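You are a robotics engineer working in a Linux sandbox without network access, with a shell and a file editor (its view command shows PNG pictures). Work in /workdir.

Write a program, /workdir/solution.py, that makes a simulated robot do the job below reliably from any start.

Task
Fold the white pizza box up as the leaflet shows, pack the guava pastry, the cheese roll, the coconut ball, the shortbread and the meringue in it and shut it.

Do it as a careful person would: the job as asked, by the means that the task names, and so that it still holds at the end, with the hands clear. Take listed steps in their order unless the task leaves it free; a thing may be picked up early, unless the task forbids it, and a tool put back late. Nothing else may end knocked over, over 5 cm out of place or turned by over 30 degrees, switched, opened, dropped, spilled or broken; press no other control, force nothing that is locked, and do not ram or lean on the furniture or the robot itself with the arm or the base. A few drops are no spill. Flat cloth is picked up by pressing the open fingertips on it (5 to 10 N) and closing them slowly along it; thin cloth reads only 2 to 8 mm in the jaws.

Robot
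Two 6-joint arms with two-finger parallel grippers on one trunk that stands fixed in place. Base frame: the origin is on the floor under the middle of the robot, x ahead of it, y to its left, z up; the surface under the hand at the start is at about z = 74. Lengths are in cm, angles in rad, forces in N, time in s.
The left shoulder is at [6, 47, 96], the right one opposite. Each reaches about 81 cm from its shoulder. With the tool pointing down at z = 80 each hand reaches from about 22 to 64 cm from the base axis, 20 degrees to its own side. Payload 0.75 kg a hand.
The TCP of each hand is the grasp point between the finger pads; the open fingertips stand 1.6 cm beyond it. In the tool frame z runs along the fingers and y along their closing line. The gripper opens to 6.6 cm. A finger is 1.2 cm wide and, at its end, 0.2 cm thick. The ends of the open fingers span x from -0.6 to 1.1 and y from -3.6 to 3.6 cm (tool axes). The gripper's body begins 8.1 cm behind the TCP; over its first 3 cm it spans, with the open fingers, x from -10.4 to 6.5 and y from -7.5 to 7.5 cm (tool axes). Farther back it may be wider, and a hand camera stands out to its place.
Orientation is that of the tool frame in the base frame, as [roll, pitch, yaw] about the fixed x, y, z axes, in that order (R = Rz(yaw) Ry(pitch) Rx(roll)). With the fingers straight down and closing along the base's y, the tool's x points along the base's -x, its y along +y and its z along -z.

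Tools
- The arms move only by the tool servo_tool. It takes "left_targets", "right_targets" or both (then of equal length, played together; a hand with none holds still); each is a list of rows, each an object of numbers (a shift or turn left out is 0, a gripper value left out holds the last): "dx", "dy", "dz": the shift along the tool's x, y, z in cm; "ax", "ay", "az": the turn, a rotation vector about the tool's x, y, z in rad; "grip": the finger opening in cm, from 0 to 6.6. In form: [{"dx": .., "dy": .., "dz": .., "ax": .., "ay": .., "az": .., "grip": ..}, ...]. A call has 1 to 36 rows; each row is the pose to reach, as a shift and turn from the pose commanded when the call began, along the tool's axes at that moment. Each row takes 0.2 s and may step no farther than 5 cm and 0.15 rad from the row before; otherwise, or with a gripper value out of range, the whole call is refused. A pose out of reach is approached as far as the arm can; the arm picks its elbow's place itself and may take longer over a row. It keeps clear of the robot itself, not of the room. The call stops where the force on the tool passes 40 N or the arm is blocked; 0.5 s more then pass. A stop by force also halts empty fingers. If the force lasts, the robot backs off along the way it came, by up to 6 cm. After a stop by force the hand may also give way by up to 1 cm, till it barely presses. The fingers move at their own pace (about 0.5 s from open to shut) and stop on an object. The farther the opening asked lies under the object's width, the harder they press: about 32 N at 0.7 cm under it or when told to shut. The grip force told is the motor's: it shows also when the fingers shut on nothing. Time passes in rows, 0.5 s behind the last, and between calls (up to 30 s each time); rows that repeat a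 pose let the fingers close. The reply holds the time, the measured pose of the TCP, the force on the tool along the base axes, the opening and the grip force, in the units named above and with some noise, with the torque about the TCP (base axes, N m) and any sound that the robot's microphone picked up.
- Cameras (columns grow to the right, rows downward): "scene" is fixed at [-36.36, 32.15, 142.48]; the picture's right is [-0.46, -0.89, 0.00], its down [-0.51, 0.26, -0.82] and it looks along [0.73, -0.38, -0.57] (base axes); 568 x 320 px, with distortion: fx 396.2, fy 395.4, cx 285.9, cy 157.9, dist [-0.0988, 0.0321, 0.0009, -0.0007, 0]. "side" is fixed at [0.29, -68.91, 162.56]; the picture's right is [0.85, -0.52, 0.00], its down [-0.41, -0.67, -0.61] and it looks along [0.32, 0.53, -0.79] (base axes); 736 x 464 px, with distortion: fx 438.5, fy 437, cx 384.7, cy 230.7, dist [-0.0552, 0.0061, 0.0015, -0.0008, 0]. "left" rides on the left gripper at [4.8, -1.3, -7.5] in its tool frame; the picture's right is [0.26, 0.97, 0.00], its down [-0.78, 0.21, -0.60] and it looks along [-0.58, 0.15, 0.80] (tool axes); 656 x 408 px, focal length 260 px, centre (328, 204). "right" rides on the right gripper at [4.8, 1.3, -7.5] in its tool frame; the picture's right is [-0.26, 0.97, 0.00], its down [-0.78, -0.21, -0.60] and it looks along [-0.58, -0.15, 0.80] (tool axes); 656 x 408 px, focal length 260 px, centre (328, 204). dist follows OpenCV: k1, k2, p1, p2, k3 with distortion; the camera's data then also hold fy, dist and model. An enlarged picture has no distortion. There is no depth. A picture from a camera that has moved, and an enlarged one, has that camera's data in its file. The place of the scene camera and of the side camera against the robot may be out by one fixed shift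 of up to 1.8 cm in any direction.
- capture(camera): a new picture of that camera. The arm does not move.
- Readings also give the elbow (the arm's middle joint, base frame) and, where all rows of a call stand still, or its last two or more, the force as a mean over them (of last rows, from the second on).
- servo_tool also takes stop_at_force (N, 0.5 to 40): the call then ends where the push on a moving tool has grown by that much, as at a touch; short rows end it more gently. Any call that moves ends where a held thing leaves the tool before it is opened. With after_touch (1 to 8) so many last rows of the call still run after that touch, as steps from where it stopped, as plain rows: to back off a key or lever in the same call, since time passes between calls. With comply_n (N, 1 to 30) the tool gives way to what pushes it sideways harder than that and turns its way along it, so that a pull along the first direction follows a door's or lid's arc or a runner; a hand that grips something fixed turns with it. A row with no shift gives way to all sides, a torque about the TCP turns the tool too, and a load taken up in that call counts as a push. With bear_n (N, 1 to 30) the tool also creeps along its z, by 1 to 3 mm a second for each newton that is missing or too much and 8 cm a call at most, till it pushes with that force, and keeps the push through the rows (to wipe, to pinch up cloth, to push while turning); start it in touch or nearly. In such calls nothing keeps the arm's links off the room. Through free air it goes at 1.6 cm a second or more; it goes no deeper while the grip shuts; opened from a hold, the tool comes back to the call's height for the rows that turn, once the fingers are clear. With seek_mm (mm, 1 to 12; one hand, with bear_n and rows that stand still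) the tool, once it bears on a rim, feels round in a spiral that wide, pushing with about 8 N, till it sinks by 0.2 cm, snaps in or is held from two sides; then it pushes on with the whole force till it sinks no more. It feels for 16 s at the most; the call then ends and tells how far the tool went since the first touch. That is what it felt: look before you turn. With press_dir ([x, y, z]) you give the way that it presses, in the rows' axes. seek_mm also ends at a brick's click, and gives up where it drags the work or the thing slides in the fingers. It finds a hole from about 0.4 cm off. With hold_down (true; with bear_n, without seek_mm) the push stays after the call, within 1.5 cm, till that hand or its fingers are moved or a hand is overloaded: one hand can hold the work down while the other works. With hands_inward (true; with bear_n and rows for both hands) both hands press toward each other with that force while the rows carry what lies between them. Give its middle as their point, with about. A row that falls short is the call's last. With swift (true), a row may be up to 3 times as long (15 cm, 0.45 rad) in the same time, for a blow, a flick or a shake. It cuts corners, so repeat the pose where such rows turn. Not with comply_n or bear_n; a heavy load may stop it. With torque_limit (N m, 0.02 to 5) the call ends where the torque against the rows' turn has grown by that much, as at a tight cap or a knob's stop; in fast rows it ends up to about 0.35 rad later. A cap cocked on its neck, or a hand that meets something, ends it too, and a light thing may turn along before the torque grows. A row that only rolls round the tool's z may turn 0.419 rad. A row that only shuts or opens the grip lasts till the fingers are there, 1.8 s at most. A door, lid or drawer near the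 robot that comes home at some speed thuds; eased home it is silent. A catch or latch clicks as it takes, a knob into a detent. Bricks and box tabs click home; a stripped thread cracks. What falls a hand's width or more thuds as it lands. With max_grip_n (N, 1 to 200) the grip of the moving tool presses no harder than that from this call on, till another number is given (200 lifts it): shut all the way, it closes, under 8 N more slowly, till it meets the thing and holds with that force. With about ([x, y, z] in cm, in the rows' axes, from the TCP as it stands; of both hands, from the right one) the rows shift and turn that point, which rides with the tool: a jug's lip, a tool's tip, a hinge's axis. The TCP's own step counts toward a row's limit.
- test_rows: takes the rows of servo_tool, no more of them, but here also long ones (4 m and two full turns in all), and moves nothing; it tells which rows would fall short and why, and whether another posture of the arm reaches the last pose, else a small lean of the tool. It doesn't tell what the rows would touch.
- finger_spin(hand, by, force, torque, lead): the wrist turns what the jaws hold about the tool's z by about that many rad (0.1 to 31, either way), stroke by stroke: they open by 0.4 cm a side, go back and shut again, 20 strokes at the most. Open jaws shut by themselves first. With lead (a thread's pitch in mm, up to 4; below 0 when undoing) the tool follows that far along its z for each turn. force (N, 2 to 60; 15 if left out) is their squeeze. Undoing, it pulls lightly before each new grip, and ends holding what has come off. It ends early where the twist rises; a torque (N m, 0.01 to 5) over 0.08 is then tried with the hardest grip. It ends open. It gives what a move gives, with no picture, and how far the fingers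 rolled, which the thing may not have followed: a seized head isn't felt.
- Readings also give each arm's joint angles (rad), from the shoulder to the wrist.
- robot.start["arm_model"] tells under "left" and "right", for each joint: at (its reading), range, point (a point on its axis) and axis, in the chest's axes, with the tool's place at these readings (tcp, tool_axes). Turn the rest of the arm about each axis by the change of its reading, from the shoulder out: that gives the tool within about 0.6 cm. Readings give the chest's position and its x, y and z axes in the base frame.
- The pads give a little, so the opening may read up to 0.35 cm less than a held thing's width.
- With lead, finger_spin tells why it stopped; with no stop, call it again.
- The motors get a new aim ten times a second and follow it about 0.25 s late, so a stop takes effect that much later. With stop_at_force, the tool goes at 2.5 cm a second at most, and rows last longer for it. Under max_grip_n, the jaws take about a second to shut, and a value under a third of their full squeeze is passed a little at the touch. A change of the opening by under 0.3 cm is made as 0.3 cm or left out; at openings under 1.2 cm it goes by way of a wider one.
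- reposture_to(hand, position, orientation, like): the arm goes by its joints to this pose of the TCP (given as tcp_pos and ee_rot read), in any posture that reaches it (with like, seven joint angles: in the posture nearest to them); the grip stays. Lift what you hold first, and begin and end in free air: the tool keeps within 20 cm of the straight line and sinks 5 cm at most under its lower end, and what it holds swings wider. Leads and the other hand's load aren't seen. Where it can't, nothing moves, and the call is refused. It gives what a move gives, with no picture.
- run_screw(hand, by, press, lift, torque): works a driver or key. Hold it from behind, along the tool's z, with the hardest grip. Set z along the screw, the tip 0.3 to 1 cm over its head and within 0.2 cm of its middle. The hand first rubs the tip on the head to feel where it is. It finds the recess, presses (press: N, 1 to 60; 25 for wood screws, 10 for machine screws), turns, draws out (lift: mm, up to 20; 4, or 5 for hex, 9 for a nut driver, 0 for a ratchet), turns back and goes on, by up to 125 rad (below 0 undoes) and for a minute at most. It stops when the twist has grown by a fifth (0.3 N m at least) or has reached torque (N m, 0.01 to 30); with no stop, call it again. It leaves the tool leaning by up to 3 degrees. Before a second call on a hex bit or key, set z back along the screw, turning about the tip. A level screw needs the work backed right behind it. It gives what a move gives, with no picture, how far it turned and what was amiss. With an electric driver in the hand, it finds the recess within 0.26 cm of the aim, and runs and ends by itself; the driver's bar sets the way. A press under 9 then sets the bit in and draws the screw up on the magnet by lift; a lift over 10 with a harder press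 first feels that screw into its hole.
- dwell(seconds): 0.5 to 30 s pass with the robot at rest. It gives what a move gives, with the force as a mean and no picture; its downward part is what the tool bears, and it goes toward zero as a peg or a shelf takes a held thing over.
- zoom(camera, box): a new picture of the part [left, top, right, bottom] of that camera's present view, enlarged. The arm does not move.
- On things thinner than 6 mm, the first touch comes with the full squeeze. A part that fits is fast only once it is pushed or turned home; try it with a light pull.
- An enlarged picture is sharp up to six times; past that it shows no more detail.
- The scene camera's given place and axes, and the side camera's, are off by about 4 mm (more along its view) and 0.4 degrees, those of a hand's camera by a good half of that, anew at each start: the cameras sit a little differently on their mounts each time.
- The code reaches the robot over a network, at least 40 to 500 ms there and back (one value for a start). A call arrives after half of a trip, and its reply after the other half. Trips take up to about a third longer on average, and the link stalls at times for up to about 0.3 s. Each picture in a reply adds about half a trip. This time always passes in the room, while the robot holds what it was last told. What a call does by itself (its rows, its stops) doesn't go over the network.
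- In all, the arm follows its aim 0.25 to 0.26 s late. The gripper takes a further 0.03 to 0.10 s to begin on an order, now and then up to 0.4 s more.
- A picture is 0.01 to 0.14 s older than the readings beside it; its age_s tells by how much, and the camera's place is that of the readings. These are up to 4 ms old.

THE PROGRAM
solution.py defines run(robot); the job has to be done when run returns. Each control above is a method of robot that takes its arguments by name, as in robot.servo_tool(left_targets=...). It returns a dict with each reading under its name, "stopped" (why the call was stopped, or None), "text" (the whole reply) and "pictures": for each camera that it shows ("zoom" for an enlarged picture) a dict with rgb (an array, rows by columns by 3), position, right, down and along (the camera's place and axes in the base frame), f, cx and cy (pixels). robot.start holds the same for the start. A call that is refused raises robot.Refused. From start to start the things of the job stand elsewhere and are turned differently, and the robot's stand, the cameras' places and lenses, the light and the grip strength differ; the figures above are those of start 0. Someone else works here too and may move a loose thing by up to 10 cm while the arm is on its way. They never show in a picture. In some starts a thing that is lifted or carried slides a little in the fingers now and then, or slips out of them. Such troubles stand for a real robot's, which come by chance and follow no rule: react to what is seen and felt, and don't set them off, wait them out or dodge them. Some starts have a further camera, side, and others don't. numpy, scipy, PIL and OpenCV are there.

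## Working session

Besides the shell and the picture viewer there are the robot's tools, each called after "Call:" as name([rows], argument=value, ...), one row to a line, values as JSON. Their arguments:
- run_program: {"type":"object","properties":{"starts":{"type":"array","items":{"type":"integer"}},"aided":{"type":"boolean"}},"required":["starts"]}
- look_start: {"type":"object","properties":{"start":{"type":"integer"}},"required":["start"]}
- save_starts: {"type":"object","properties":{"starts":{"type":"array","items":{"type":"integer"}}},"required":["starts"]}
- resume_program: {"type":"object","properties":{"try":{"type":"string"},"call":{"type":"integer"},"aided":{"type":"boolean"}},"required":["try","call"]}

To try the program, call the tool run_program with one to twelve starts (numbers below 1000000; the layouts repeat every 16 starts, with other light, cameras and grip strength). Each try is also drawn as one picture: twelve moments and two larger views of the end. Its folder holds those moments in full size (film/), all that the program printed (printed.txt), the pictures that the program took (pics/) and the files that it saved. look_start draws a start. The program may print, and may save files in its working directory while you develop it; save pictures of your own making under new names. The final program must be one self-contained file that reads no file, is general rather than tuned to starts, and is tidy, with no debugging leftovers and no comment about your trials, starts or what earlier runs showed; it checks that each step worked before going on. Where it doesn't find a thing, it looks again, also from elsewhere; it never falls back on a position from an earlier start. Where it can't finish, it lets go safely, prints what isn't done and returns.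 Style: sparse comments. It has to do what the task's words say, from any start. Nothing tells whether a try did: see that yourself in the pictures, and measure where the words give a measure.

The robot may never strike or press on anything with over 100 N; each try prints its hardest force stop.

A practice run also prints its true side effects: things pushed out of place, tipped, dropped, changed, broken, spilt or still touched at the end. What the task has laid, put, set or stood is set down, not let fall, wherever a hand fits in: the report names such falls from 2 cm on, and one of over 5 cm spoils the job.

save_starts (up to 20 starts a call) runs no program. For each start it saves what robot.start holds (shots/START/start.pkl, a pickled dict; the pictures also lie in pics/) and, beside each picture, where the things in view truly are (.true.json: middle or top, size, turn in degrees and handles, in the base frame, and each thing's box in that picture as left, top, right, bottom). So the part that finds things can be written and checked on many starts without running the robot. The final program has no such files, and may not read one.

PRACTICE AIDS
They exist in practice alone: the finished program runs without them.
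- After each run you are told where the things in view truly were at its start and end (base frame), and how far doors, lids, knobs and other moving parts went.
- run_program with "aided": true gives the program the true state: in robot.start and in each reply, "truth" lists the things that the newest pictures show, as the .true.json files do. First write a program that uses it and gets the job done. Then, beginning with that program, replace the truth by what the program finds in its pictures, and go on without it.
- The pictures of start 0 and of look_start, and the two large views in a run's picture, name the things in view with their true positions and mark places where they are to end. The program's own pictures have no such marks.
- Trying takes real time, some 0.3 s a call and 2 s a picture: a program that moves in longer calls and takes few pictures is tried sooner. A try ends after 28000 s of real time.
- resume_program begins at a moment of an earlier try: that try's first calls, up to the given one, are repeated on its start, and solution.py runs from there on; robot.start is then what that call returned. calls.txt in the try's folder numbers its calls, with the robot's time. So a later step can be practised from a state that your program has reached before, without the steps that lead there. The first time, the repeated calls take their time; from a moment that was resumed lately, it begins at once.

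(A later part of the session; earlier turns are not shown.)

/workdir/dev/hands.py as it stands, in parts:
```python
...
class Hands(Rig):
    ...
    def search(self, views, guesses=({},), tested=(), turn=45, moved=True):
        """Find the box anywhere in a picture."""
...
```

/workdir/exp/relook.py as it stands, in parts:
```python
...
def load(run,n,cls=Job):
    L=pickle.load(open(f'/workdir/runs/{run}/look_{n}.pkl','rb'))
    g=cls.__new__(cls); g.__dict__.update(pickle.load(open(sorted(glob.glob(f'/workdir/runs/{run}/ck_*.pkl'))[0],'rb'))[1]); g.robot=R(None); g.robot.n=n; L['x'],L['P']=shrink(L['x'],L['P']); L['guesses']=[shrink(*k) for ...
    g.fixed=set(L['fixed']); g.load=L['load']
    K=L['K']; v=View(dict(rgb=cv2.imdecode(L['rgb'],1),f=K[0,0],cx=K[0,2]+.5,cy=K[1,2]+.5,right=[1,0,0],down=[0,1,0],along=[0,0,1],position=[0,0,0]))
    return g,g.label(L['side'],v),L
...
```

```bash
cd /workdir; grep -nE "^(plan|taken|carried|down)|spot" runs/059_start86/log.txt | sed -n 1,70p | cut -c1-210; sed -n '/^ *38[4-9]/p;/^ *39[0-9]/p' runs/059_start86/calls.txt | cut -c1-200
```

```text
30:carried box #45 t130 r (7.8 -3.1 7.7) (14.4 -3.0 7.7) e(-0.1 -0.1 -0.1) F(-0 -0 -3) w6.59/0 box(40.6 -29.0 0.0 0.0 0.0) side+=82 bear+=-7 fear+=-7
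100:carried box #165 t484 r (-14.4 -3.1 7.9) (-7.8 -3.0 7.9) e(0.1 -0.1 0.1) F(-1 1 -4) w6.59/0 box(42.4 -33.2 2.0 0.1 0.0) side-=83 bear-=65 fear-=81 front=36 top=68 bear+=66
103:carried box #171 t496 r (7.8 -3.0 7.4) (14.4 -3.0 7.4) e(-0.0 -0.0 -0.4) F(0 -1 -4) w6.59/0 box(35.3 -21.2 -4.0 0.0 0.0) side+=82 bear+=66 fear+=79 front=36 top=68 bear-=65
149:carried box #239 t647 r (7.8 -2.9 7.5) (14.4 -2.9 7.5) e(-0.1 0.1 -0.3) F(-0 0 -4) w6.59/0 box(40.4 -28.7 0.0 0.1 0.0) side+=89 bear+=66 fear+=90 top=80 inner=98 front=90 bear-=65
201:carried box #328 t925 r (7.7 -3.1 7.3) (14.3 -3.1 7.2) e(-0.2 -0.1 -0.6) F(-1 0 -4) w6.59/0 box(32.4 -15.5 1.0 0.0 0.0) side+=89 bear+=91 fear+=90 top=81 inner=98 front=90 bear-=90 wing+=94
211:   spot l #348 coc (50.8 0.6 0) m0.06 e(0.2 -0.3) | sho (47.5 8.9 0) m0.09 e(0.3 -0.3) | gua (59.8 0.8 6) m0.14 e(0.6 -0.5) | che (58.2 9.5 96) m0.10 e(0.2 -0.2)
212:   spot l #350 sho (47.5 9.0 0) m0.05 e(0.3 -0.1) | coc (50.8 0.7 0) m0.03 e(0.3 -0.3) | gua (59.8 0.9 6) m0.09 e(0.6 -0.4) | che (58.3 9.5 96) m0.08 e(0.3 -0.1)
213:   spot l #352 sho (47.6 8.9 0) m0.11 e(0.4 -0.3) | gua (59.8 0.8 3) m0.16 e(0.7 -0.5) | che (58.2 9.4 96) m0.12 e(0.3 -0.2) | coc (51.0 0.5 0) m0.05 e(0.4 -0.4) | mer (42.1 0.3 0) m0.13 e(0.2 -0.2)
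214:plan cheese roll ('left', 25) 366 271 [ 32.8 -12.2] #352 t993 r (-6.6 -32.2 28.0) (-0.0 -32.3 28.1) e(-0.0 0.1 0.1) F(-0 2 1) w6.59/0 box(32.4 -15.5 1.0 0.0 0.0) flap=75 wing-=94 wing+=94 top=81 front=90 ba
215:   spot l #354 che (58.1 9.5 96) m0.09 e(0.1 -0.2) | gua (59.6 1.0 6) m0.15 e(0.4 -0.3)
216:   spot l #356 che (58.0 9.4 96) m0.10 e(0.1 -0.2)
217:taken     #359 t1009 l (25.8 25.5 1.1) (25.9 23.5 1.2) e(0.1 -0.2 0.1) F(-3 2 2) w2.02/4 box(32.4 -15.5 1.0 0.0 0.0) flap=75 fear+=90 wing-=94 wing+=94 side+=89 front=90 top=81
218:carried   #361 t1016 l (0.9 3.6 8.2) (-1.1 3.6 8.1) e(-0.1 0.4 -0.1) F(-6 13 2) w2.05/4 box(32.4 -15.5 1.0 0.0 0.0) top=81 inner=98 front=90 fear-=90 fear+=90 side-=89 side+=89 bear-=90 bear+=91
220:down      #364 t1019 l (0.8 3.3 1.0) (-1.2 3.3 1.0) e(-0.2 0.0 -0.0) F(-6 11 4) w2.05/5 box(32.4 -15.5 1.0 0.0 0.0) inner=98 front=90 top=81 fear-=90 fear+=90 side-=89 side+=89 bear-=90 back=27
222:   spot l #367 
223:plan guava pastry ('left', 43) 296 286 [ 33.  -18.5] #367 t1024 r (-6.6 -32.2 28.0) (-0.0 -32.3 28.1) e(0.0 0.0 0.0) F(0 0 1) w6.59/0 box(32.4 -15.5 1.0 0.0 0.0) top=81 inner=98 front=90 fear-=90 fear+=90 s
224:   spot l #369 gua (59.6 1.0 6) m0.18 e(0.3 -0.1)
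225:   spot l #371 
226:   spot l #373 gua (59.6 1.0 6) m0.18 e(0.3 -0.2)
227:taken     #376 t1041 l (29.0 16.9 1.2) (25.1 15.1 1.2) e(0.2 -0.2 0.0) F(0 1 1) w4.29/3 box(32.4 -15.5 1.0 0.0 0.0) flap=75 fear+=90 side+=89 wing-=94 front=90 wing+=94 top=81
228:carried   #378 t1046 l (1.9 -2.5 8.0) (-2.2 -3.6 8.0) e(-0.2 0.1 -0.4) F(-5 13 1) w4.29/2 box(32.4 -15.5 1.0 0.0 0.0) top=81 back=27 bear-=90 side-=89 inner=98 bear+=91 side+=89 front=90 fear-=90
230:down      #381 t1050 l (2.2 -2.7 1.3) (-2.0 -3.8 1.3) e(0.0 -0.1 0.2) F(-3 10 4) w4.29/2 box(32.4 -15.5 1.0 0.0 0.0) back=27 bear-=90 side-=89 bear+=91 inner=98 side+=89 top=81 front=90 fear-=90
232:   spot l #384 
233:plan coconut ball ('left', 18) 300 256 [ 27.3 -12.2] #384 t1054 r (-6.6 -32.3 28.0) (-0.1 -32.4 28.0) e(-0.0 0.0 -0.0) F(-0 -1 0) w6.59/0 box(32.4 -15.5 1.0 0.0 0.0) top=81 bear-=90 back=27 inner=98 side-=8
234:   spot l #386 coc (50.8 0.7 0) m0.03 e(0.2 -0.3)
235:   spot l #388 coc (50.7 0.8 0) m0.03 e(0.1 -0.2)
236:taken     #391 t1070 l (19.9 16.8 0.9) (16.6 15.0 0.9) e(0.1 -0.1 -0.1) F(-1 2 2) w3.71/4 box(32.4 -15.5 1.0 0.0 0.0) fear+=90 side+=89 flap=75 front=90 inner=98 top=81 wing-=94
237:carried   #394 t1076 l (-6.4 3.3 8.7) (-6.4 3.3 8.7) e(-0.7 -0.1 0.5) F(-6 14 -0) w0.00/0 box(32.4 -15.5 1.0 0.0 0.0) side-=89 fear-=90 top=81 inner=98 front=90 bear-=90 fear+=90 flap=75 back=27
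238:   spot l #396 
239:   spot l #398 coc (41.7 6.9 0) m0.15 e(0.2 0.0)
240:plan shortbread ('right', 37) 390 196 [ 26.7 -19.9] #398 t1084 r (-6.6 -32.3 28.0) (-0.1 -32.4 28.0) e(0.0 0.0 0.0) F(1 -1 0) w6.59/0 box(32.4 -15.5 1.0 0.0 0.0) flap=75 fear+=90 top=81 front=90 inner=98 si
241:   spot r #401 
242:   spot l #404 sho (47.5 9.0 0) m0.04 e(0.3 -0.3) | coc (41.7 6.6 0) m0.08 e(0.2 -0.3) | mer (39.2 3.8 0) m0.09 e(0.1 -0.3)
243:plan meringue ('right', 10) 380 331 [ 39.3 -19.7] #404 t1107 r (-6.5 -31.9 28.3) (0.1 -32.1 28.5) e(0.2 0.4 0.4) F(-3 2 -2) w6.59/0 box(32.4 -15.5 1.0 0.0 0.0) flap=75 wing-=94 fear+=90 top=81 wing+=94 fron
244:   spot r #407 coc (42.0 7.0 0) m0.23 e(0.5 0.1) | mer (39.2 3.9 0) m0.10 e(0.1 -0.2)
245:   spot r #409 mer (39.2 3.9 0) m0.09 e(0.2 -0.2)
246:taken     #412 t1127 r (6.0 21.2 0.6) (7.3 17.4 0.6) e(0.1 -0.1 -0.3) F(-4 -5 2) w3.97/4 box(32.4 -15.5 1.0 0.0 0.0) fear+=90 front=90 top=81 inner=98 fear-=90 side+=89 side-=89 bear+=91
247:carried   #414 t1132 r (7.3 -2.6 8.1) (5.3 -6.0 8.1) e(-0.1 -0.1 0.0) F(6 5 -2) w3.97/4 box(32.4 -15.5 1.0 0.0 0.0) bear+=91 side+=89 back=27 fear+=90 top=81 inner=98 front=90 bear-=90 wing+=94
250:down      #418 t1136 r (7.5 -2.6 1.0) (5.5 -6.0 1.0) e(0.1 -0.0 0.1) F(1 0 3) w3.97/4 box(32.4 -15.5 1.0 0.0 0.0) bear+=91 side+=89 back=27 fear+=90 inner=98 top=81 front=90 bear-=90 side-=89
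252:   spot r #421 mer* (39.4 -19.7 0) m0.05 e(-0.1 -0.1)
253:plan shortbread ('right', 37) 400 196 [ 26.7 -20. ] #421 t1140 r (8.0 -1.3 10.8) (4.7 -7.0 10.9) e(0.0 -0.0 -0.3) F(-0 1 -4) w6.56/0 box(32.4 -15.5 1.0 0.0 0.0) bear+=91 side+=89 back=27 top=81 fear+=90 inn
254:   spot r #423 
255:   spot r #425 
256:   spot r #427 
257:taken     #430 t1158 r (13.6 26.6 1.1) (16.8 22.7 1.2) e(0.2 -0.1 0.0) F(-3 -3 2) w5.09/4 box(32.4 -15.5 1.0 0.0 0.0) fear+=90 front=90 top=81 inner=98 side+=89 fear-=90 bear+=91 side-=89
258:carried   #432 t1166 r (-5.9 -6.5 8.5) (-7.2 -1.6 8.5) e(0.1 0.2 0.2) F(5 5 -3) w5.09/4 box(32.4 -15.5 1.0 0.0 0.0) bear-=90 side-=89 back=27 top=81 fear-=90 inner=98 front=90 bear+=91 wing-=94
261:down      #436 t1171 r (-5.8 -6.7 1.1) (-7.1 -1.8 1.1) e(0.1 -0.0 0.0) F(-5 -4 4) w5.09/4 box(32.4 -15.5 1.0 0.0 0.0) bear-=90 side-=89 back=27 fear-=90 inner=98 top=81 front=90 bear+=91 side+=89
263:   spot r #439 
264:plan coconut ball ('right', 18) 440 151 [ 26.6 -12.2] #439 t1175 r (-5.6 -7.5 11.5) (-7.3 -1.2 11.5) e(0.1 0.0 0.2) F(-1 -1 -3) w6.59/0 box(32.4 -15.5 1.0 0.0 0.0) bear-=90 side-=89 back=27 top=81 fear-=90 
265:   spot r #441 coc (41.7 7.3 0) m0.08 e(0.2 0.4)
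266:   spot r #443 coc (41.8 7.3 0) m0.09 e(0.3 0.4)
267:plan coconut ball ('right', 18) 420 151 [ 26.6 -12.2] #443 t1185 r (5.5 21.9 5.3) (12.0 20.7 5.3) e(-0.1 -0.1 -0.2) F(-8 -11 1) w6.59/0 box(32.4 -15.5 1.0 0.0 0.0) fear+=90 top=81 front=90 inner=98 fear-=90
268:   spot r #445 coc (41.9 7.1 0) m0.12 e(0.3 0.2)
269:   spot r #447 coc (41.9 7.1 0) m0.10 e(0.4 0.2)
270:taken     #450 t1199 r (7.8 23.8 1.1) (11.0 21.9 1.1) e(0.0 0.1 0.1) F(2 2 2) w3.68/4 box(32.4 -15.5 1.0 0.0 0.0) fear+=90 front=90 top=81 inner=98 fear-=90 side+=89 side-=89 bear+=91
271:carried   #452 t1206 r (-7.2 1.9 8.5) (-5.3 5.1 8.6) e(0.2 -0.1 0.4) F(5 6 -3) w3.68/4 box(32.4 -15.5 1.0 0.0 0.0) side-=89 fear-=90 top=81 inner=98 front=90 bear-=90 fear+=90 back=27 side+=89
274:down      #456 t1210 r (-7.1 1.7 1.0) (-5.3 4.9 1.0) e(0.2 -0.3 0.0) F(1 -1 4) w3.68/4 box(32.4 -15.5 1.0 0.0 0.0) side-=89 fear-=90 inner=98 front=90 top=81 bear-=90 fear+=90 back=27 side+=89
276:   spot r #459 
278:   spot r #461 coc* (27.3 -12.5 0) m0.21 e(-0.0 0.2) | mer* (39.3 -19.7 0) m0.08 e(-0.1 -0.1)
280:   spot r #463 sho* (27.1 -19.9 0) m0.02 e(-0.1 0.0) | coc* (27.2 -12.5 0) m0.21 e(-0.4 0.3) | mer* (39.4 -19.7 0) m0.05 e(-0.2 -0.0)
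282:   spot r #465 sho* (27.0 -19.9 0) m0.04 e(0.0 -0.1) | coc* (27.4 -12.7 0) m0.20 e(-0.0 -0.1) | mer* (39.3 -19.7 0) m0.07 e(-0.1 -0.2)
283:   spot l #468 
284:   spot l #470 
285:   spot l #472 
286:   spot l #474 
287:   spot l #476 
288:   spot l #478 
289:   spot l #480 mer* (39.5 -19.9 0) m0.09 e(0.1 -0.3)
290:   spot r #483 coc* (27.3 -12.6 0) m0.21 e(-0.1 0.0) | mer* (39.3 -19.8 0) m0.06 e(-0.1 -0.2)
291:   spot r #485 mer* (39.3 -19.8 0) m0.07 e(-0.0 -0.2)
384 1054.6 s capture
385 1059.7 s servo_tool
386 1060.0 s capture
387 1061.6 s servo_tool
388 1061.8 s capture
389 1063.4 s servo_tool
390 1065.2 s servo_tool
391 1069.8 s servo_tool
392 1072.0 s servo_tool
393 1075.1 s servo_tool
394 1076.4 s servo_tool
395 1079.8 s servo_tool
396 1080.0 s capture
397 1083.9 s servo_tool
398 1084.1 s capture
399 1091.8 s servo_tool
```

```bash
cd /workdir; cat mont.py; python3 mont.py 059_start86 360 402; ls runs/059_start86/pics | awk -F_ '$1>=355 && $1<=402' | grep png | tr '\n' ' '
```

```text
import cv2,glob,sys,numpy as np
run,a,b=sys.argv[1],int(sys.argv[2]),int(sys.argv[3]); k=float(sys.argv[4]) if len(sys.argv)>4 else .55
fs=sorted(glob.glob(f'/workdir/runs/{run}/pics/*.png'),key=lambda f:int(f.split('/')[-1].split('_')[0]))[a:b or None]
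ims=[cv2.resize(cv2.imread(f),(int(656*k),int(408*k)),interpolation=cv2.INTER_AREA) for f in fs]
for im,f in zip(ims,fs): cv2.putText(im,f.split('/')[-1],(3,14),0,.5,(0,0,255),1)
c=int(1460/(656*k))
while len(ims)%c: ims.append(ims[0]*0)
cv2.imwrite('/workdir/v.png',np.vstack([np.hstack(ims[i:i+c]) for i in range(0,len(ims),c)])); print(len(fs))
358_right.png 361_right.png 363_right.png 367_right.png 369_right.png 373_right.png 376_right.png 380_right.png 382_right.png 395_right.png 398_left.png 400_left.png 402_left.png Traceback (most recent call last):
  File "/workdir/mont.py", line 8, in <module>
    cv2.imwrite('/workdir/v.png',np.vstack([np.hstack(ims[i:i+c]) for i in range(0,len(ims),c)])); print(len(fs))
                                 ~~~~~~~~~^^^^^^^^^^^^^^^^^^^^^^^^^^^^^^^^^^^^^^^^^^^^^^^^^^^^^^
    return _nx.concatenate(arrs, 0, dtype=dtype, casting=casting)
           ~~~~~~~~~~~~~~~^^^^^^^^^^^^^^^^^^^^^^^^^^^^^^^^^^^^^^^
ValueError: need at least one array to concatenate
```

```bash
cd /workdir; for r in runs/05[289]_start*; do awk -v r=$r '/^plan/{n=$2} /^(taken|down)/{ if(n=="cheese"){match($0,/ w[0-9.]+\/[0-9]+/); printf "%s%s ", substr($1,1,1), substr($0,RSTART+2,RLENGTH-2)}} END{printf "%s | ", substr(r,7)}' $r/log.txt; done; echo; ls runs/059_start86/pics/*.png | wc -l; ls runs/059_start86/pics/ | grep png | sort -n | sed -n '95,200p' | tr '\n' ' '; ls runs/059_start86 | grep -v pkl; cat runs/059_start86/printed.txt | head
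```

```text
t2.49/3 d2.49/2 52_start48 | t2.46/3 d2.46/3 52_start49 | t2.47/3 d2.47/3 t2.35/5 d2.35/6 52_start50 | t2.28/4 d2.28/4 52_start51 | t2.59/2 d2.32/4 52_start52 | t2.35/6 d2.35/6 52_start53 | t2.52/3 d2.51/2 52_start55 | t2.50/3 d2.50/3 52_start57 | t2.38/4 d2.38/3 52_start60 | t2.48/3 d2.48/3 52_start61 | t2.51/3 d2.51/3 t2.46/3 d2.46/3 52_start62 | t2.50/3 d2.50/3 t2.60/2 d2.30/4 t2.25/4 d2.30/5 52_start63 | t2.45/3 d2.45/4 58_start64 | t2.40/4 d2.40/4 58_start65 | t2.18/4 d2.18/5 58_start67 | t2.57/2 d2.57/2 58_start68 | t2.49/4 d2.49/4 58_start70 | t2.58/2 d2.58/2 58_start72 | t2.52/3 d2.50/3 58_start73 | t2.56/2 d2.56/2 58_start74 | t2.51/3 d2.51/3 58_start75 | t2.37/4 d2.37/4 58_start76 | t2.38/5 d2.38/4 58_start77 | t2.35/4 d2.35/4 58_start79 | t2.34/4 d2.34/4 59_start80 | t2.59/2 d2.59/2 59_start81 | t2.34/4 d2.34/4 59_start83 | t2.46/3 d2.46/4 59_start84 | t2.02/4 d2.05/5 59_start86 | t2.21/5 d2.21/5 59_start87 | t2.38/4 d2.42/4 59_start88 | t2.50/3 d2.50/3 59_start89 | t2.47/3 d2.46/3 59_start91 | t2.45/3 d2.45/3 59_start93 | t2.48/4 d2.48/3 59_start94 | t2.50/3 d2.50/3 59_start95 | 
180
367_right.png 369_right.png 373_right.png 376_right.png 380_right.png 382_right.png 395_right.png 398_left.png 400_left.png 402_left.png 404_left.png 406_left.png 408_left.png 414_left.png 420_left.png 422_left.png 424_left.png 426_left.png 432_left.png 437_left.png 439_left.png 441_left.png 450_left.png 452_left.png 455_right.png 458_left.png 461_right.png 463_right.png 469_right.png 470_left.png 476_right.png 478_right.png 480_right.png 482_right.png 488_right.png 489_left.png 494_right.png 496_right.png 498_right.png 500_right.png 502_right.png 509_right.png 510_left.png 515_right.png 517_right.png 519_right.png 521_right.png 524_left.png 526_left.png 528_left.png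 530_left.png 532_left.png 534_left.png 536_left.png 539_right.png 541_right.png 544_right.png 546_right.png 548_right.png 551_left.png 553_left.png 555_left.png 557_left.png 559_left.png 561_left.png 563_left.png 566_right.png 568_right.png 570_right.png 572_right.png 574_right.png 577_left.png 579_left.png 581_left.png 583_left.png 586_left.png 588_left.png 590_left.png 593_right.png 595_right.png 597_right.png 599_right.png 601_right.png 603_right.png 605_left.png 624_right.png calls.txt
film
film.png
log.txt
pics
printed.txt
solution.py
```

```bash
cd /workdir; python3 - <<'E'
import cv2,glob,numpy as np
ids=['402_left','404_left','406_left','408_left','414_left','420_left','432_left','437_left','515_right','517_right','519_right','521_right']
ims=[cv2.resize(cv2.imread(f'runs/059_start86/pics/{i}.png'),(486,302),interpolation=cv2.INTER_AREA) for i in ids]
for im,f in zip(ims,ids): cv2.putText(im,f,(3,14),0,.5,(0,0,255),1)
cv2.imwrite('v.png',np.vstack([np.hstack(ims[i:i+3]) for i in range(0,12,3)]))
E
```

```text
(no output)
```

View /workdir/v.png

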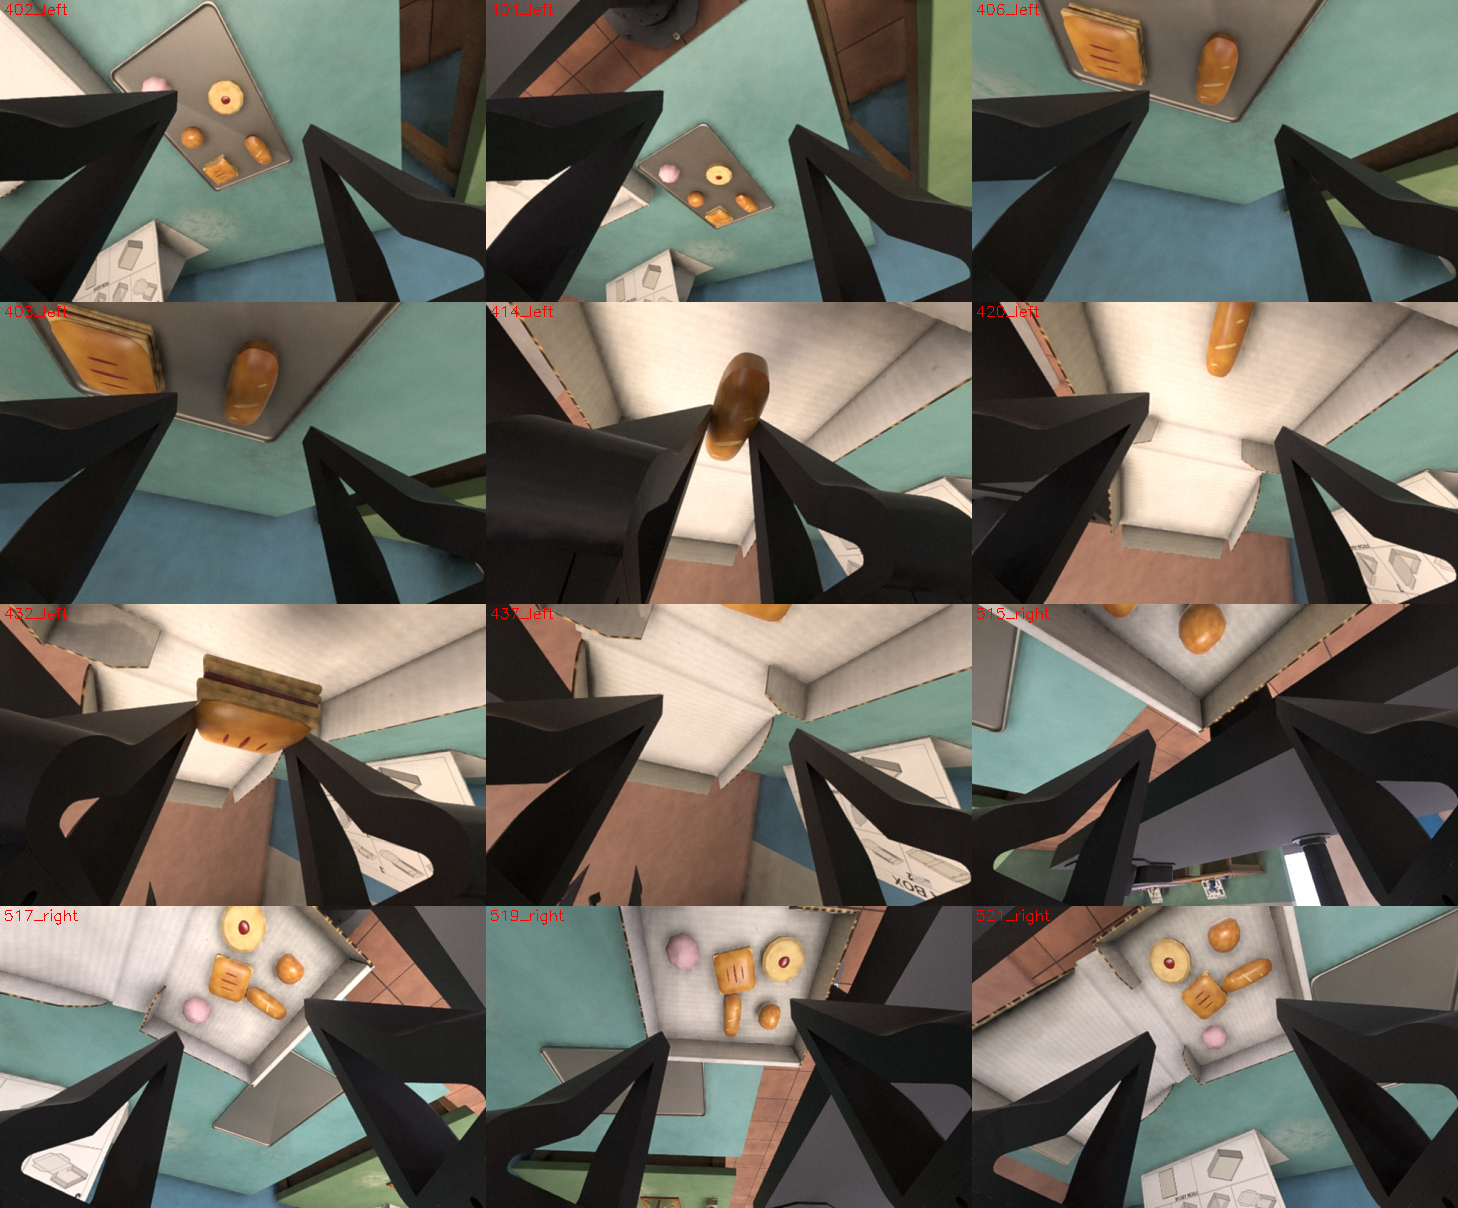

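```bash
cd /workdir; python3 - <<'E'
import re,glob,collections
D=collections.defaultdict(list); L=[]
for r in sorted(glob.glob('runs/05[289]_start*')):
    n=None
    for l in open(r+'/log.txt'):
        if l.startswith('plan '): n=l.split()[1]; lean=re.search(r"', (\d+)\)",l)[1]
        if l.startswith('taken') and n:
            m=re.search(r' w([0-9.]+)/(\d+)',l); D[n].append((float(m[1]),int(m[2]))); last=(r[5:],n,lean,m[1],m[2])
        if l.startswith('carried  ') and n and re.search(r' w0\.',l): L.append(last)
for n,v in D.items(): print(n,' '.join(f'{a:.2f}/{b}' for a,b in sorted(v)))
print(L)
E
grep -n "size" shots/*/pics/*right*.true.json 2>/dev/null | head -0; python3 - <<'E'
import json,glob,collections
S=collections.defaultdict(set)
for f in glob.glob('/workdir/shots/*/pics/*.true.json'):
    d=json.load(open(f)); d=d if isinstance(d,list) else d.get('things',d)
    for t in d:
        if isinstance(t,dict) and t['name'] in('guava pastry','cheese roll','coconut ball','shortbread','meringue'): S[t['name']].add(tuple(t.get('size',())))
for n,v in S.items(): print(n,sorted(v)[:6],len(v))
E
```

```text
cheese 2.02/4 2.18/4 2.21/5 2.25/4 2.28/4 2.34/4 2.34/4 2.35/4 2.35/5 2.35/6 2.37/4 2.38/4 2.38/4 2.38/5 2.40/4 2.45/3 2.45/3 2.46/3 2.46/3 2.46/3 2.47/3 2.47/3 2.48/3 2.48/4 2.49/3 2.49/4 2.50/3 2.50/3 2.50/3 2.50/3 2.51/3 2.51/3 2.52/3 2.52/3 2.56/2 2.57/2 2.58/2 2.59/2 2.59/2 2.60/2
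shortbread 5.06/4 5.06/5 5.07/4 5.07/4 5.07/4 5.08/3 5.08/3 5.08/3 5.08/3 5.08/4 5.08/4 5.08/4 5.08/4 5.09/3 5.09/3 5.09/3 5.09/4 5.09/4 5.09/4 5.09/5 5.09/5 5.09/5 5.10/3 5.10/3 5.10/3 5.10/3 5.10/4 5.10/4 5.10/4 5.10/4 5.10/4 5.10/5 5.11/3 5.11/4 5.11/4 5.12/2 5.13/3 5.13/3 5.15/3 5.22/2
guava 3.90/5 3.97/4 3.97/5 4.00/5 4.01/4 4.06/4 4.09/4 4.11/3 4.14/3 4.15/3 4.16/3 4.16/3 4.16/4 4.17/3 4.17/3 4.17/3 4.18/3 4.18/3 4.19/4 4.20/3 4.21/3 4.21/3 4.22/2 4.22/2 4.22/2 4.22/3 4.22/3 4.22/3 4.22/3 4.22/3 4.23/2 4.23/3 4.23/3 4.24/2 4.24/3 4.25/2 4.29/3 4.31/2 4.32/2 4.37/2 4.67/2 4.67/2
meringue 3.87/4 3.94/5 3.94/5 3.95/5 3.97/4 3.98/2 3.98/3 3.98/3 3.98/4 3.98/4 3.98/5 3.99/3 3.99/3 3.99/4 4.01/4 4.01/4 4.02/1 4.02/3 4.02/4 4.02/4 4.03/2 4.03/3 4.03/4 4.03/4 4.03/4 4.03/4 4.03/5 4.03/5 4.05/2 4.05/2 4.05/3 4.05/3 4.06/3 4.08/2 4.08/3 4.08/3
coconut 3.53/4 3.54/2 3.68/4 3.69/3 3.70/4 3.70/4 3.70/4 3.70/4 3.70/4 3.70/4 3.70/4 3.70/4 3.70/5 3.70/5 3.71/3 3.71/3 3.71/3 3.71/3 3.71/4 3.71/4 3.71/4 3.71/4 3.71/4 3.71/4 3.71/4 3.71/4 3.71/4 3.72/2 3.72/3 3.72/3 3.72/3 3.72/3 3.72/4 3.73/4 3.73/4 3.74/2 3.74/2 3.74/2
[('058_start72', 'shortbread', '18', '5.10', '3'), ('059_start86', 'coconut', '18', '3.71', '4')]
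guava pastry [(4.8, 4.8, 2.1)] 1
cheese roll [(2.9, 6.7, 2.2)] 1
coconut ball [(3.8, 3.8, 2.9)] 1
shortbread [(5.2, 5.2, 1.8)] 1
meringue [(4.2, 4.2, 3.0)] 1
```

```bash
cd /workdir; cat dev/rig.py
```

```text
from paint import *
import re
import time

FOLDS = [n for n in PANELS if n != 'base']
CAL = {'right': slice(0, 15), 'left': slice(15, 30)}
BOX, FOLD = slice(30, 33), slice(33, 33 + len(FOLDS))


def sample(img, uv):
    uv = uv.astype(np.float32)
    return cv2.remap(img, uv[..., 0], uv[..., 1], cv2.INTER_LINEAR, borderMode=cv2.BORDER_REPLICATE)


def finger_edges(opening):
    rows = []
    a, b = np.array([0.8, opening / 2 + 0.015, 1.6]), np.array([-0.21, opening / 2 + 0.015, 1.6])
    for s in (1, -1):
        for p, d, u in ((a, b - a, np.linspace(0.25, 0.75, 6)),
                        (b, [-1.747, 0.471, -5], np.linspace(0.08, 0.85, 14)),
                        (a + [0, 0.15, 0], [0.989, 2.234, -5], np.linspace(0.08, 0.6, 12))):
            rows.append(np.c_[p + np.outer(u, d), np.tile(d, (len(u), 1))] * [1, s, 1, 1, s, 1])
    return np.vstack(rows)


def finger_mask(view, mount, opening, loaded=False):
    mask = np.zeros((view.h, view.w), np.uint8)
    if loaded:
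        uv = view.project(mount, [(x, y * opening / 2, z) for x in (-3, 3.6) for y in (-1, 1) for z in (-0.8, 2)])
        cv2.fillConvexPoly(mask, cv2.convexHull(uv.astype(np.int32)), 1)
    for s in (1, -1):
        pts = [(x, s * (opening / 2 + y), z) for z, xs, ys in
               ((1.6, (-0.21, 0.8), (0, 0.2)), (-3.0, (-1.85, 1.75), (0.4, 2.3)),
                (-5.0, (-2.7, 2.5), (0.6, 3.1)), (-7.5, (-2.7, 2.0), (0.6, 3.1)))
               for x in xs for y in ys]
        uv = np.clip(view.project(mount, pts), -3000, 3000)
        cv2.fillConvexPoly(mask, cv2.convexHull(uv.astype(np.int32)), 1)
    return cv2.dilate(mask, np.ones((7, 7), np.uint8))


class Edges:
    """Edge strengths of a picture along given normals."""

    def __init__(self, view):
        rgb = cv2.GaussianBlur(view.rgb.astype(np.float32), (0, 0), 0.7)
        white = rgb.min(2)
        top = np.percentile(white, 98)
        self.view = view
        self.white = (white / top).astype(np.float32)
        dark = (rgb.max(2) < 0.3 * top).astype(np.uint8)
        dark = cv2.morphologyEx(dark, cv2.MORPH_OPEN, np.ones((7, 7), np.uint8))
        self.hidden = np.float32(view.hidden | cv2.dilate(dark, np.ones((3, 3), np.uint8)))

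    def profile(self, uv, n, kind, reach):
        s = np.arange(-reach - 2, reach + 2.01, 0.5)
        pts = uv[:, None] + s[None, :, None] * n[:, None]
        w = sample(self.white, pts)
        inner, outer = w[:, 2:-6], w[:, 6:-2]
        g = (inner - outer) / np.maximum(np.maximum(inner, outer), 0.4)
        g = np.where(kind[:, None] == 0, g, abs(g) * 2)
        seen = (sample(self.hidden, pts[:, 4:-4]) < 0.1) & self.view.inside(pts[:, 4:-4])
        return s[4:-4], np.where(seen & (w[:, :-8] > 0.3), np.minimum(g, 0.35) + 0.05 * g, 0)

    def match(self, uv, n, kind, reach):
        s, g = self.profile(uv, n, kind, reach)
        k = np.clip((g * np.exp(-0.5 * (s / reach) ** 2)).argmax(1), 1, len(s) - 2)
        r = np.arange(len(k))
        wide = sample(self.white, uv[:, None] + (s[k][:, None] + np.arange(-2.5, 2.6, 0.5))[..., None] * n[:, None])
        slope = wide[:, :-1] - wide[:, 1:]
        slope = np.maximum(slope * np.sign(slope[:, 3:7].sum(1))[:, None], 0) ** 2 + 1e-9
        off = s[k] + slope @ np.arange(-2.25, 2.3, 0.5) / slope.sum(1)
        return off, g[r, k] > 0.08


class Rig:
    def __init__(self, robot):
        self.robot = robot
        self.arms = {s: Arm(s, robot.start) for s in CAL}
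        self.x = np.zeros(FOLD.stop)
        arm = [0.02, 0.01, 0.01, 0.06, 0.06, 0.06] + [0.2] * 3 + [0.004] * 3
        self.P = np.diag(np.square(arm + [0.01, 0.01, 0.3] + arm + [1.0, 1.0, 0.3] + [1.5, 1.5, 0.05] + [0.1] * len(FOLDS)))
        self.reply = robot.start
        self.load = None
        self.clicks = 0
        self.mounted = set()

    def box(self, x=None):
        bx, by, turn = (self.x if x is None else x)[BOX]
        return frame(rv([0, 0, turn]), [bx, by, TABLE])

    @property
    def folds(self):
        return dict(zip(FOLDS, self.x[FOLD]))

    def expect(self, name, angle, spread):
        i = FOLD.start + FOLDS.index(name)
        self.x[i] = angle
        self.P[i, :] = self.P[:, i] = 0
        self.P[i, i] = spread ** 2

    def loosen(self, shift, turn):
        self.P[BOX, BOX] += np.diag([shift, shift, turn]) ** 2

    def store(self, x, P):
        self.x, self.P = x, (P + P.T) / 2
        for s, arm in self.arms.items():
            arm.cal = x[CAL[s]]

    def eye(self, view, x):
        return inv(self.box(x)) @ self.arms[view.side].camera(x[CAL[view.side]], view.q)

    def camera(self, view):
        return self.box() @ self.eye(view, self.x)

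    def shot(self, side):
        view, arm = View(self.robot.capture(camera=side)['pictures'][side]), self.arms[side]
        if side not in self.mounted and arm.opening > 6 and self.fit_mount(side, view):
            self.mounted.add(side)
        return self.label(side, view)

    def label(self, side, view):
        arm = self.arms[side]
        view.side, view.q = side, arm.q.copy()
        view.hidden = finger_mask(view, nudge(MOUNT[side], arm.cal[6:12]), arm.opening, self.load == side)
        view.edges, view.evidence = Edges(view), Evidence(view)
        return view

    def fit_mount(self, side, view):
        arm, part = self.arms[side], slice(CAL[side].start + 6, CAL[side].start + 12)
        E = finger_edges(arm.opening)
        value = cv2.GaussianBlur(view.rgb.astype(np.float32).max(2), (0, 0), 0.6)
        d, prior = self.x[part].copy(), np.linalg.inv(self.P[part, part])
        for reach in (16, 8, 4, 3):
            def pixels(d, pts=E[:, :3]):
                return view.project(nudge(MOUNT[side], d), pts)
            uv = pixels(d)
            t = pixels(d, E[:, :3] + 0.01 * E[:, 3:]) - uv
            n = np.c_[t[:, 1], -t[:, 0]] / np.linalg.norm(t, axis=1)[:, None]
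            core = np.repeat(pixels(d, [[0, s * (arm.opening / 2 + 0.5), -1] for s in (1, -1)]), len(E) // 2, 0)
            n *= np.sign(((uv - core) * n).sum(1))[:, None]
            s = np.arange(-reach - 1, reach + 1.01, 0.25)
            p = sample(value, uv[:, None] + s[None, :, None] * n[:, None])
            g = np.where(p[:, :-8] < 110, p[:, 8:] - p[:, :-8], 0)
            ok = (g.max(1) > 30) & view.inside(uv)
            target = uv + s[4:-4][g.argmax(1)][:, None] * n
            for _ in range(3):
                e = ((pixels(d) - target) * n).sum(1)
                J = np.stack([((pixels(d + h) - pixels(d)) * n).sum(1) / 1e-4 for h in 1e-4 * np.eye(6)], 1)
                scale = max(0.6, reach / 5)
                w = ok / (scale ** 2 + e ** 2) * 0.3
                H = J.T @ (J * w[:, None]) + prior
                d = d - np.linalg.solve(H, J.T @ (w * e) + prior @ (d - self.x[part]))
        if (ok & (abs(e) < 1)).sum() < 30:
            return False
        self.x[part] = d
        self.P[part, part] = np.linalg.inv(H) + np.diag([0.03] * 3 + [0.0] * 3) ** 2
        self.store(self.x, self.P)
        return True

    def fit(self, views, guess, P, reaches):
        """Fit the box to pictures, from a guess; gives the new state, its covariance and how well it matches."""
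        k, eyes = 6 * len(views), [self.eye(v, self.x) for v in views]
        m = k + len(FOLDS)

        def offsets(x):
            return np.concatenate([gap(e, self.eye(v, x)) for e, v in zip(eyes, views)])

        def unpack(y, i):
            return nudge(eyes[i], y[6 * i:6 * i + 6]), dict(zip(FOLDS, guess[FOLD] + y[k:]))

        G = np.zeros((m, len(self.x)))
        G[k:, FOLD] = np.eye(len(FOLDS))
        for i in np.r_[CAL[views[0].side], BOX]:
            G[:k, i] = offsets(self.x + 1e-5 * (np.arange(len(self.x)) == i)) / 1e-5
        S = G @ P @ G.T + np.diag(([0.04] * 3 + [0.0015] * 3) * len(views) + [0.3] * len(FOLDS)) ** 2
        prior, y = np.linalg.inv(S), np.r_[offsets(guess), np.zeros(len(FOLDS))]
        free = [j for j in range(k, m) if S[j, j] > 0.5]

        def measure(i, view, reach):
            index, local, uv, n, kind = visible_edges(view, *unpack(y, i))
            if len(index) < 10:
                return np.zeros((0, m + 2))
            off, found = view.edges.match(uv, n, kind, reach)

            def misfit(y):
                pose, folds = unpack(y, i)
                return ((view.project(pose, place_samples(panel_frames(folds), index, local)) - uv) * n).sum(1) - off

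            e, J = misfit(y), np.zeros((len(uv), m))
            for j in [*range(6 * i, 6 * i + 6), *free]:
                J[:, j] = (misfit(y + 1e-4 * np.eye(m)[j]) - e) / 1e-4
            return np.c_[e, found * np.where(kind == 0, 0.3, 0.15), J]

        for reach in reaches:
            rows = np.vstack([measure(i, view, reach) for i, view in enumerate(views)])
            if not len(rows):
                return None
            e, trust, J = rows[:, 0], rows[:, 1], rows[:, 2:]
            scale, step = max(0.7, reach / 4), np.zeros(m)
            for _ in range(5):
                w = trust / (1 + ((e + J @ step) / scale) ** 2) ** 2 / scale ** 2
                H = J.T @ (J * w[:, None]) + prior
                step = -np.linalg.solve(H, J.T @ (w * e) + prior @ y)
            y, e = y + step, e + J @ step
        gain, surprise, folds = P @ G.T @ prior, y @ prior @ y, unpack(y, 0)[1]
        poses = [unpack(y, i)[0] for i in range(len(views))]
        scores, shares, missing = zip(*(v.evidence.weigh(Canvas(v).add(pose, folds)) for v, pose in zip(views, poses)))
        return dict(x=np.r_[self.x[:FOLD.start], guess[FOLD]] + gain @ y, P=P - gain @ (S - np.linalg.inv(H)) @ gain.T, before=P,
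                    score=sum(scores) - 3 * surprise, share=np.mean(shares), missing=sum(missing, []), surprise=surprise,
                    count=((trust > 0) & (abs(e) < 1.5)).sum(), poses=poses, folds=folds)

    def plan(self, arm, path, speed=2.5, spin=0.11):
        """Rows of joint angles, opening and push through (pose, opening[, push]) points."""
        rows, q, last, grip, push = [], arm.aim, arm.pose(arm.aim), arm.grip, arm.push
        for T, opening, *more in path:
            d = gap(last, T)
            load = more[0] if more else np.zeros(6)
            opening = grip if opening is None else opening
            n = max(1, int(np.ceil(max(np.linalg.norm(d[:3]) / speed, np.linalg.norm(d[3:]) / spin,
                                       np.linalg.norm((load - push)[:3]) / 7) - 0.01)))
            u0 = 0.0
            for end in np.arange(1, n + 1) / n:
                while u0 < end:
                    u = end
                    ahead, miss = arm.solve(nudge(last, d * u), q)
                    parts = np.ceil(abs(ahead - q).max() / (1.6 * spin))
                    if parts > 1:
                        u = u0 + (end - u0) / parts
                        ahead, miss = arm.solve(nudge(last, d * u), q)
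                    if miss > 0.1 or not arm.allows(ahead) or len(rows) > 400:
                        raise OutOfReach(f'{arm.side} hand: {T[:3, 3].round(1)}')
                    q, u0 = ahead, u
                    rows.append((q, grip + (opening - grip) * u, push + (load - push) * u))
            last, grip, push = T, opening, load
        return rows

    def targets(self, arm, rows):
        """Rows for the robot, each joint led by its friction band and by the push wanted."""
        out, before = [], np.eye(4)
        for q, grip, push in rows:
            lead = arm.lead(q, push)
            arm.way = np.clip(arm.way + (q + lead - arm.aim - arm.led) / np.radians(0.15), -1, 1)
            T = arm.chain(q + lead + arm.bias + arm.band * arm.way)[0]
            arm.aim, arm.grip, arm.push, arm.led = q, grip, push, lead
            step = gap(before, inv(arm.sent) @ T)
            before = nudge(before, step / max(1.0, np.linalg.norm(step[:3]) / 4.9, np.linalg.norm(step[3:]) / 0.147))
            out.append(dict(zip(('dx', 'dy', 'dz', 'ax', 'ay', 'az', 'grip'), map(float, [*gap(np.eye(4), before), np.clip(grip, 0, 6.6)]))))
        return out + out[-1:], arm.sent @ before

    def send(self, plans, onward=True, **options):
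        """Play joint rows. A stop relaxes both arms; if card merely slid out of the jaws, they go on."""
        first, total = 0, max(len(p) for p in plans.values())
        while first < total:
            holds = {s: [(a.aim, a.grip, a.push)] * 2 for s, a in self.arms.items() if s not in plans and a.push.any()}
            calls = {s: self.targets(self.arms[s], [rows[min(k, len(rows) - 1)] for k in range(first, min(first + 34, total))])
                     for s, rows in plans.items()}
            self.reply = self.robot.servo_tool(**{s + '_targets': c[0] for s, c in calls.items()}, **options)
            self.clicks += self.reply['text'].count('click')
            for side, arm in self.arms.items():
                arm.read(self.reply)
                arm.sent = calls[side][1] if side in calls else arm.sent
            if not self.reply['stopped'] and 'out of reach' not in self.reply['text']:
                first += 34
                continue
            for side in self.arms if self.reply['stopped'] else plans:
                self.arms[side].settle()
            slid = re.search(r'row (\d+) .*held thing left', self.reply['text'])
            if slid and holds:
                self.send(holds)
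            if not (slid and onward):
                return False
            first = max(first + 1, min(first + int(slid[1]), first + 34, total - 2))
        return True

    def move(self, side, path, speed=2.5, spin=0.11, **options):
        return self.send({side: self.plan(self.arms[side], path, speed, spin)}, **options)

    def route(self, side, poses, opening=None, straight=True):
        """Straight lines or the joints' own arcs through free air, the wrist turning within its range."""
        arm = self.arms[side]
        path, q = [], arm.aim
        for T in poses:
            goal = arm.posture(T)
            if goal is None:
                raise OutOfReach(f'{side} hand: {T[:3, 3].round(1)}')
            p0 = arm.pose(q)[:3, 3]
            n = int(abs(goal - q)[3:].max() / 0.5 if straight else abs(goal - q).max() / 0.1) + 1
            for u in np.arange(1, n + 1) / n:
                P = arm.pose(q + u * (goal - q))
                path.append((frame(P[:3, :3], p0 + u * (T[:3, 3] - p0)) if straight else P, opening))
            q = goal
        return path

    def travel(self, side, poses, opening=None, speed=3.8):
        arm = self.arms[side]
        try:
            rows = self.plan(arm, self.route(side, poses, opening), speed, 0.125)
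        except OutOfReach:
            rows = self.plan(arm, self.route(side, poses, opening, False), speed, 0.125)
        ok = self.send({side: rows})
        if ok:
            self.learn(side)
        return ok

    def learn(self, side):
        """In free air, what is left between aim and reading is the servo's own error."""
        arm = self.arms[side]
        for j in range(6):
            h = np.array([1.0, arm.way[j]])
            P = arm.doubt[j] + np.diag(np.radians([0.08, 0.02]) ** 2)
            gain = P @ h / (h @ P @ h + np.radians(0.12) ** 2)
            arm.bias[j], arm.band[j] = [arm.bias[j], arm.band[j]] + gain * (arm.aim[j] - arm.q[j])
            arm.doubt[j] = P - np.outer(gain, h @ P)
        arm.band = np.clip(arm.band, 0.001, 0.02)

    def error(self, side):
        arm = self.arms[side]
        return gap(arm.pose(arm.aim), arm.pose())


class OutOfReach(Exception):
    pass
```

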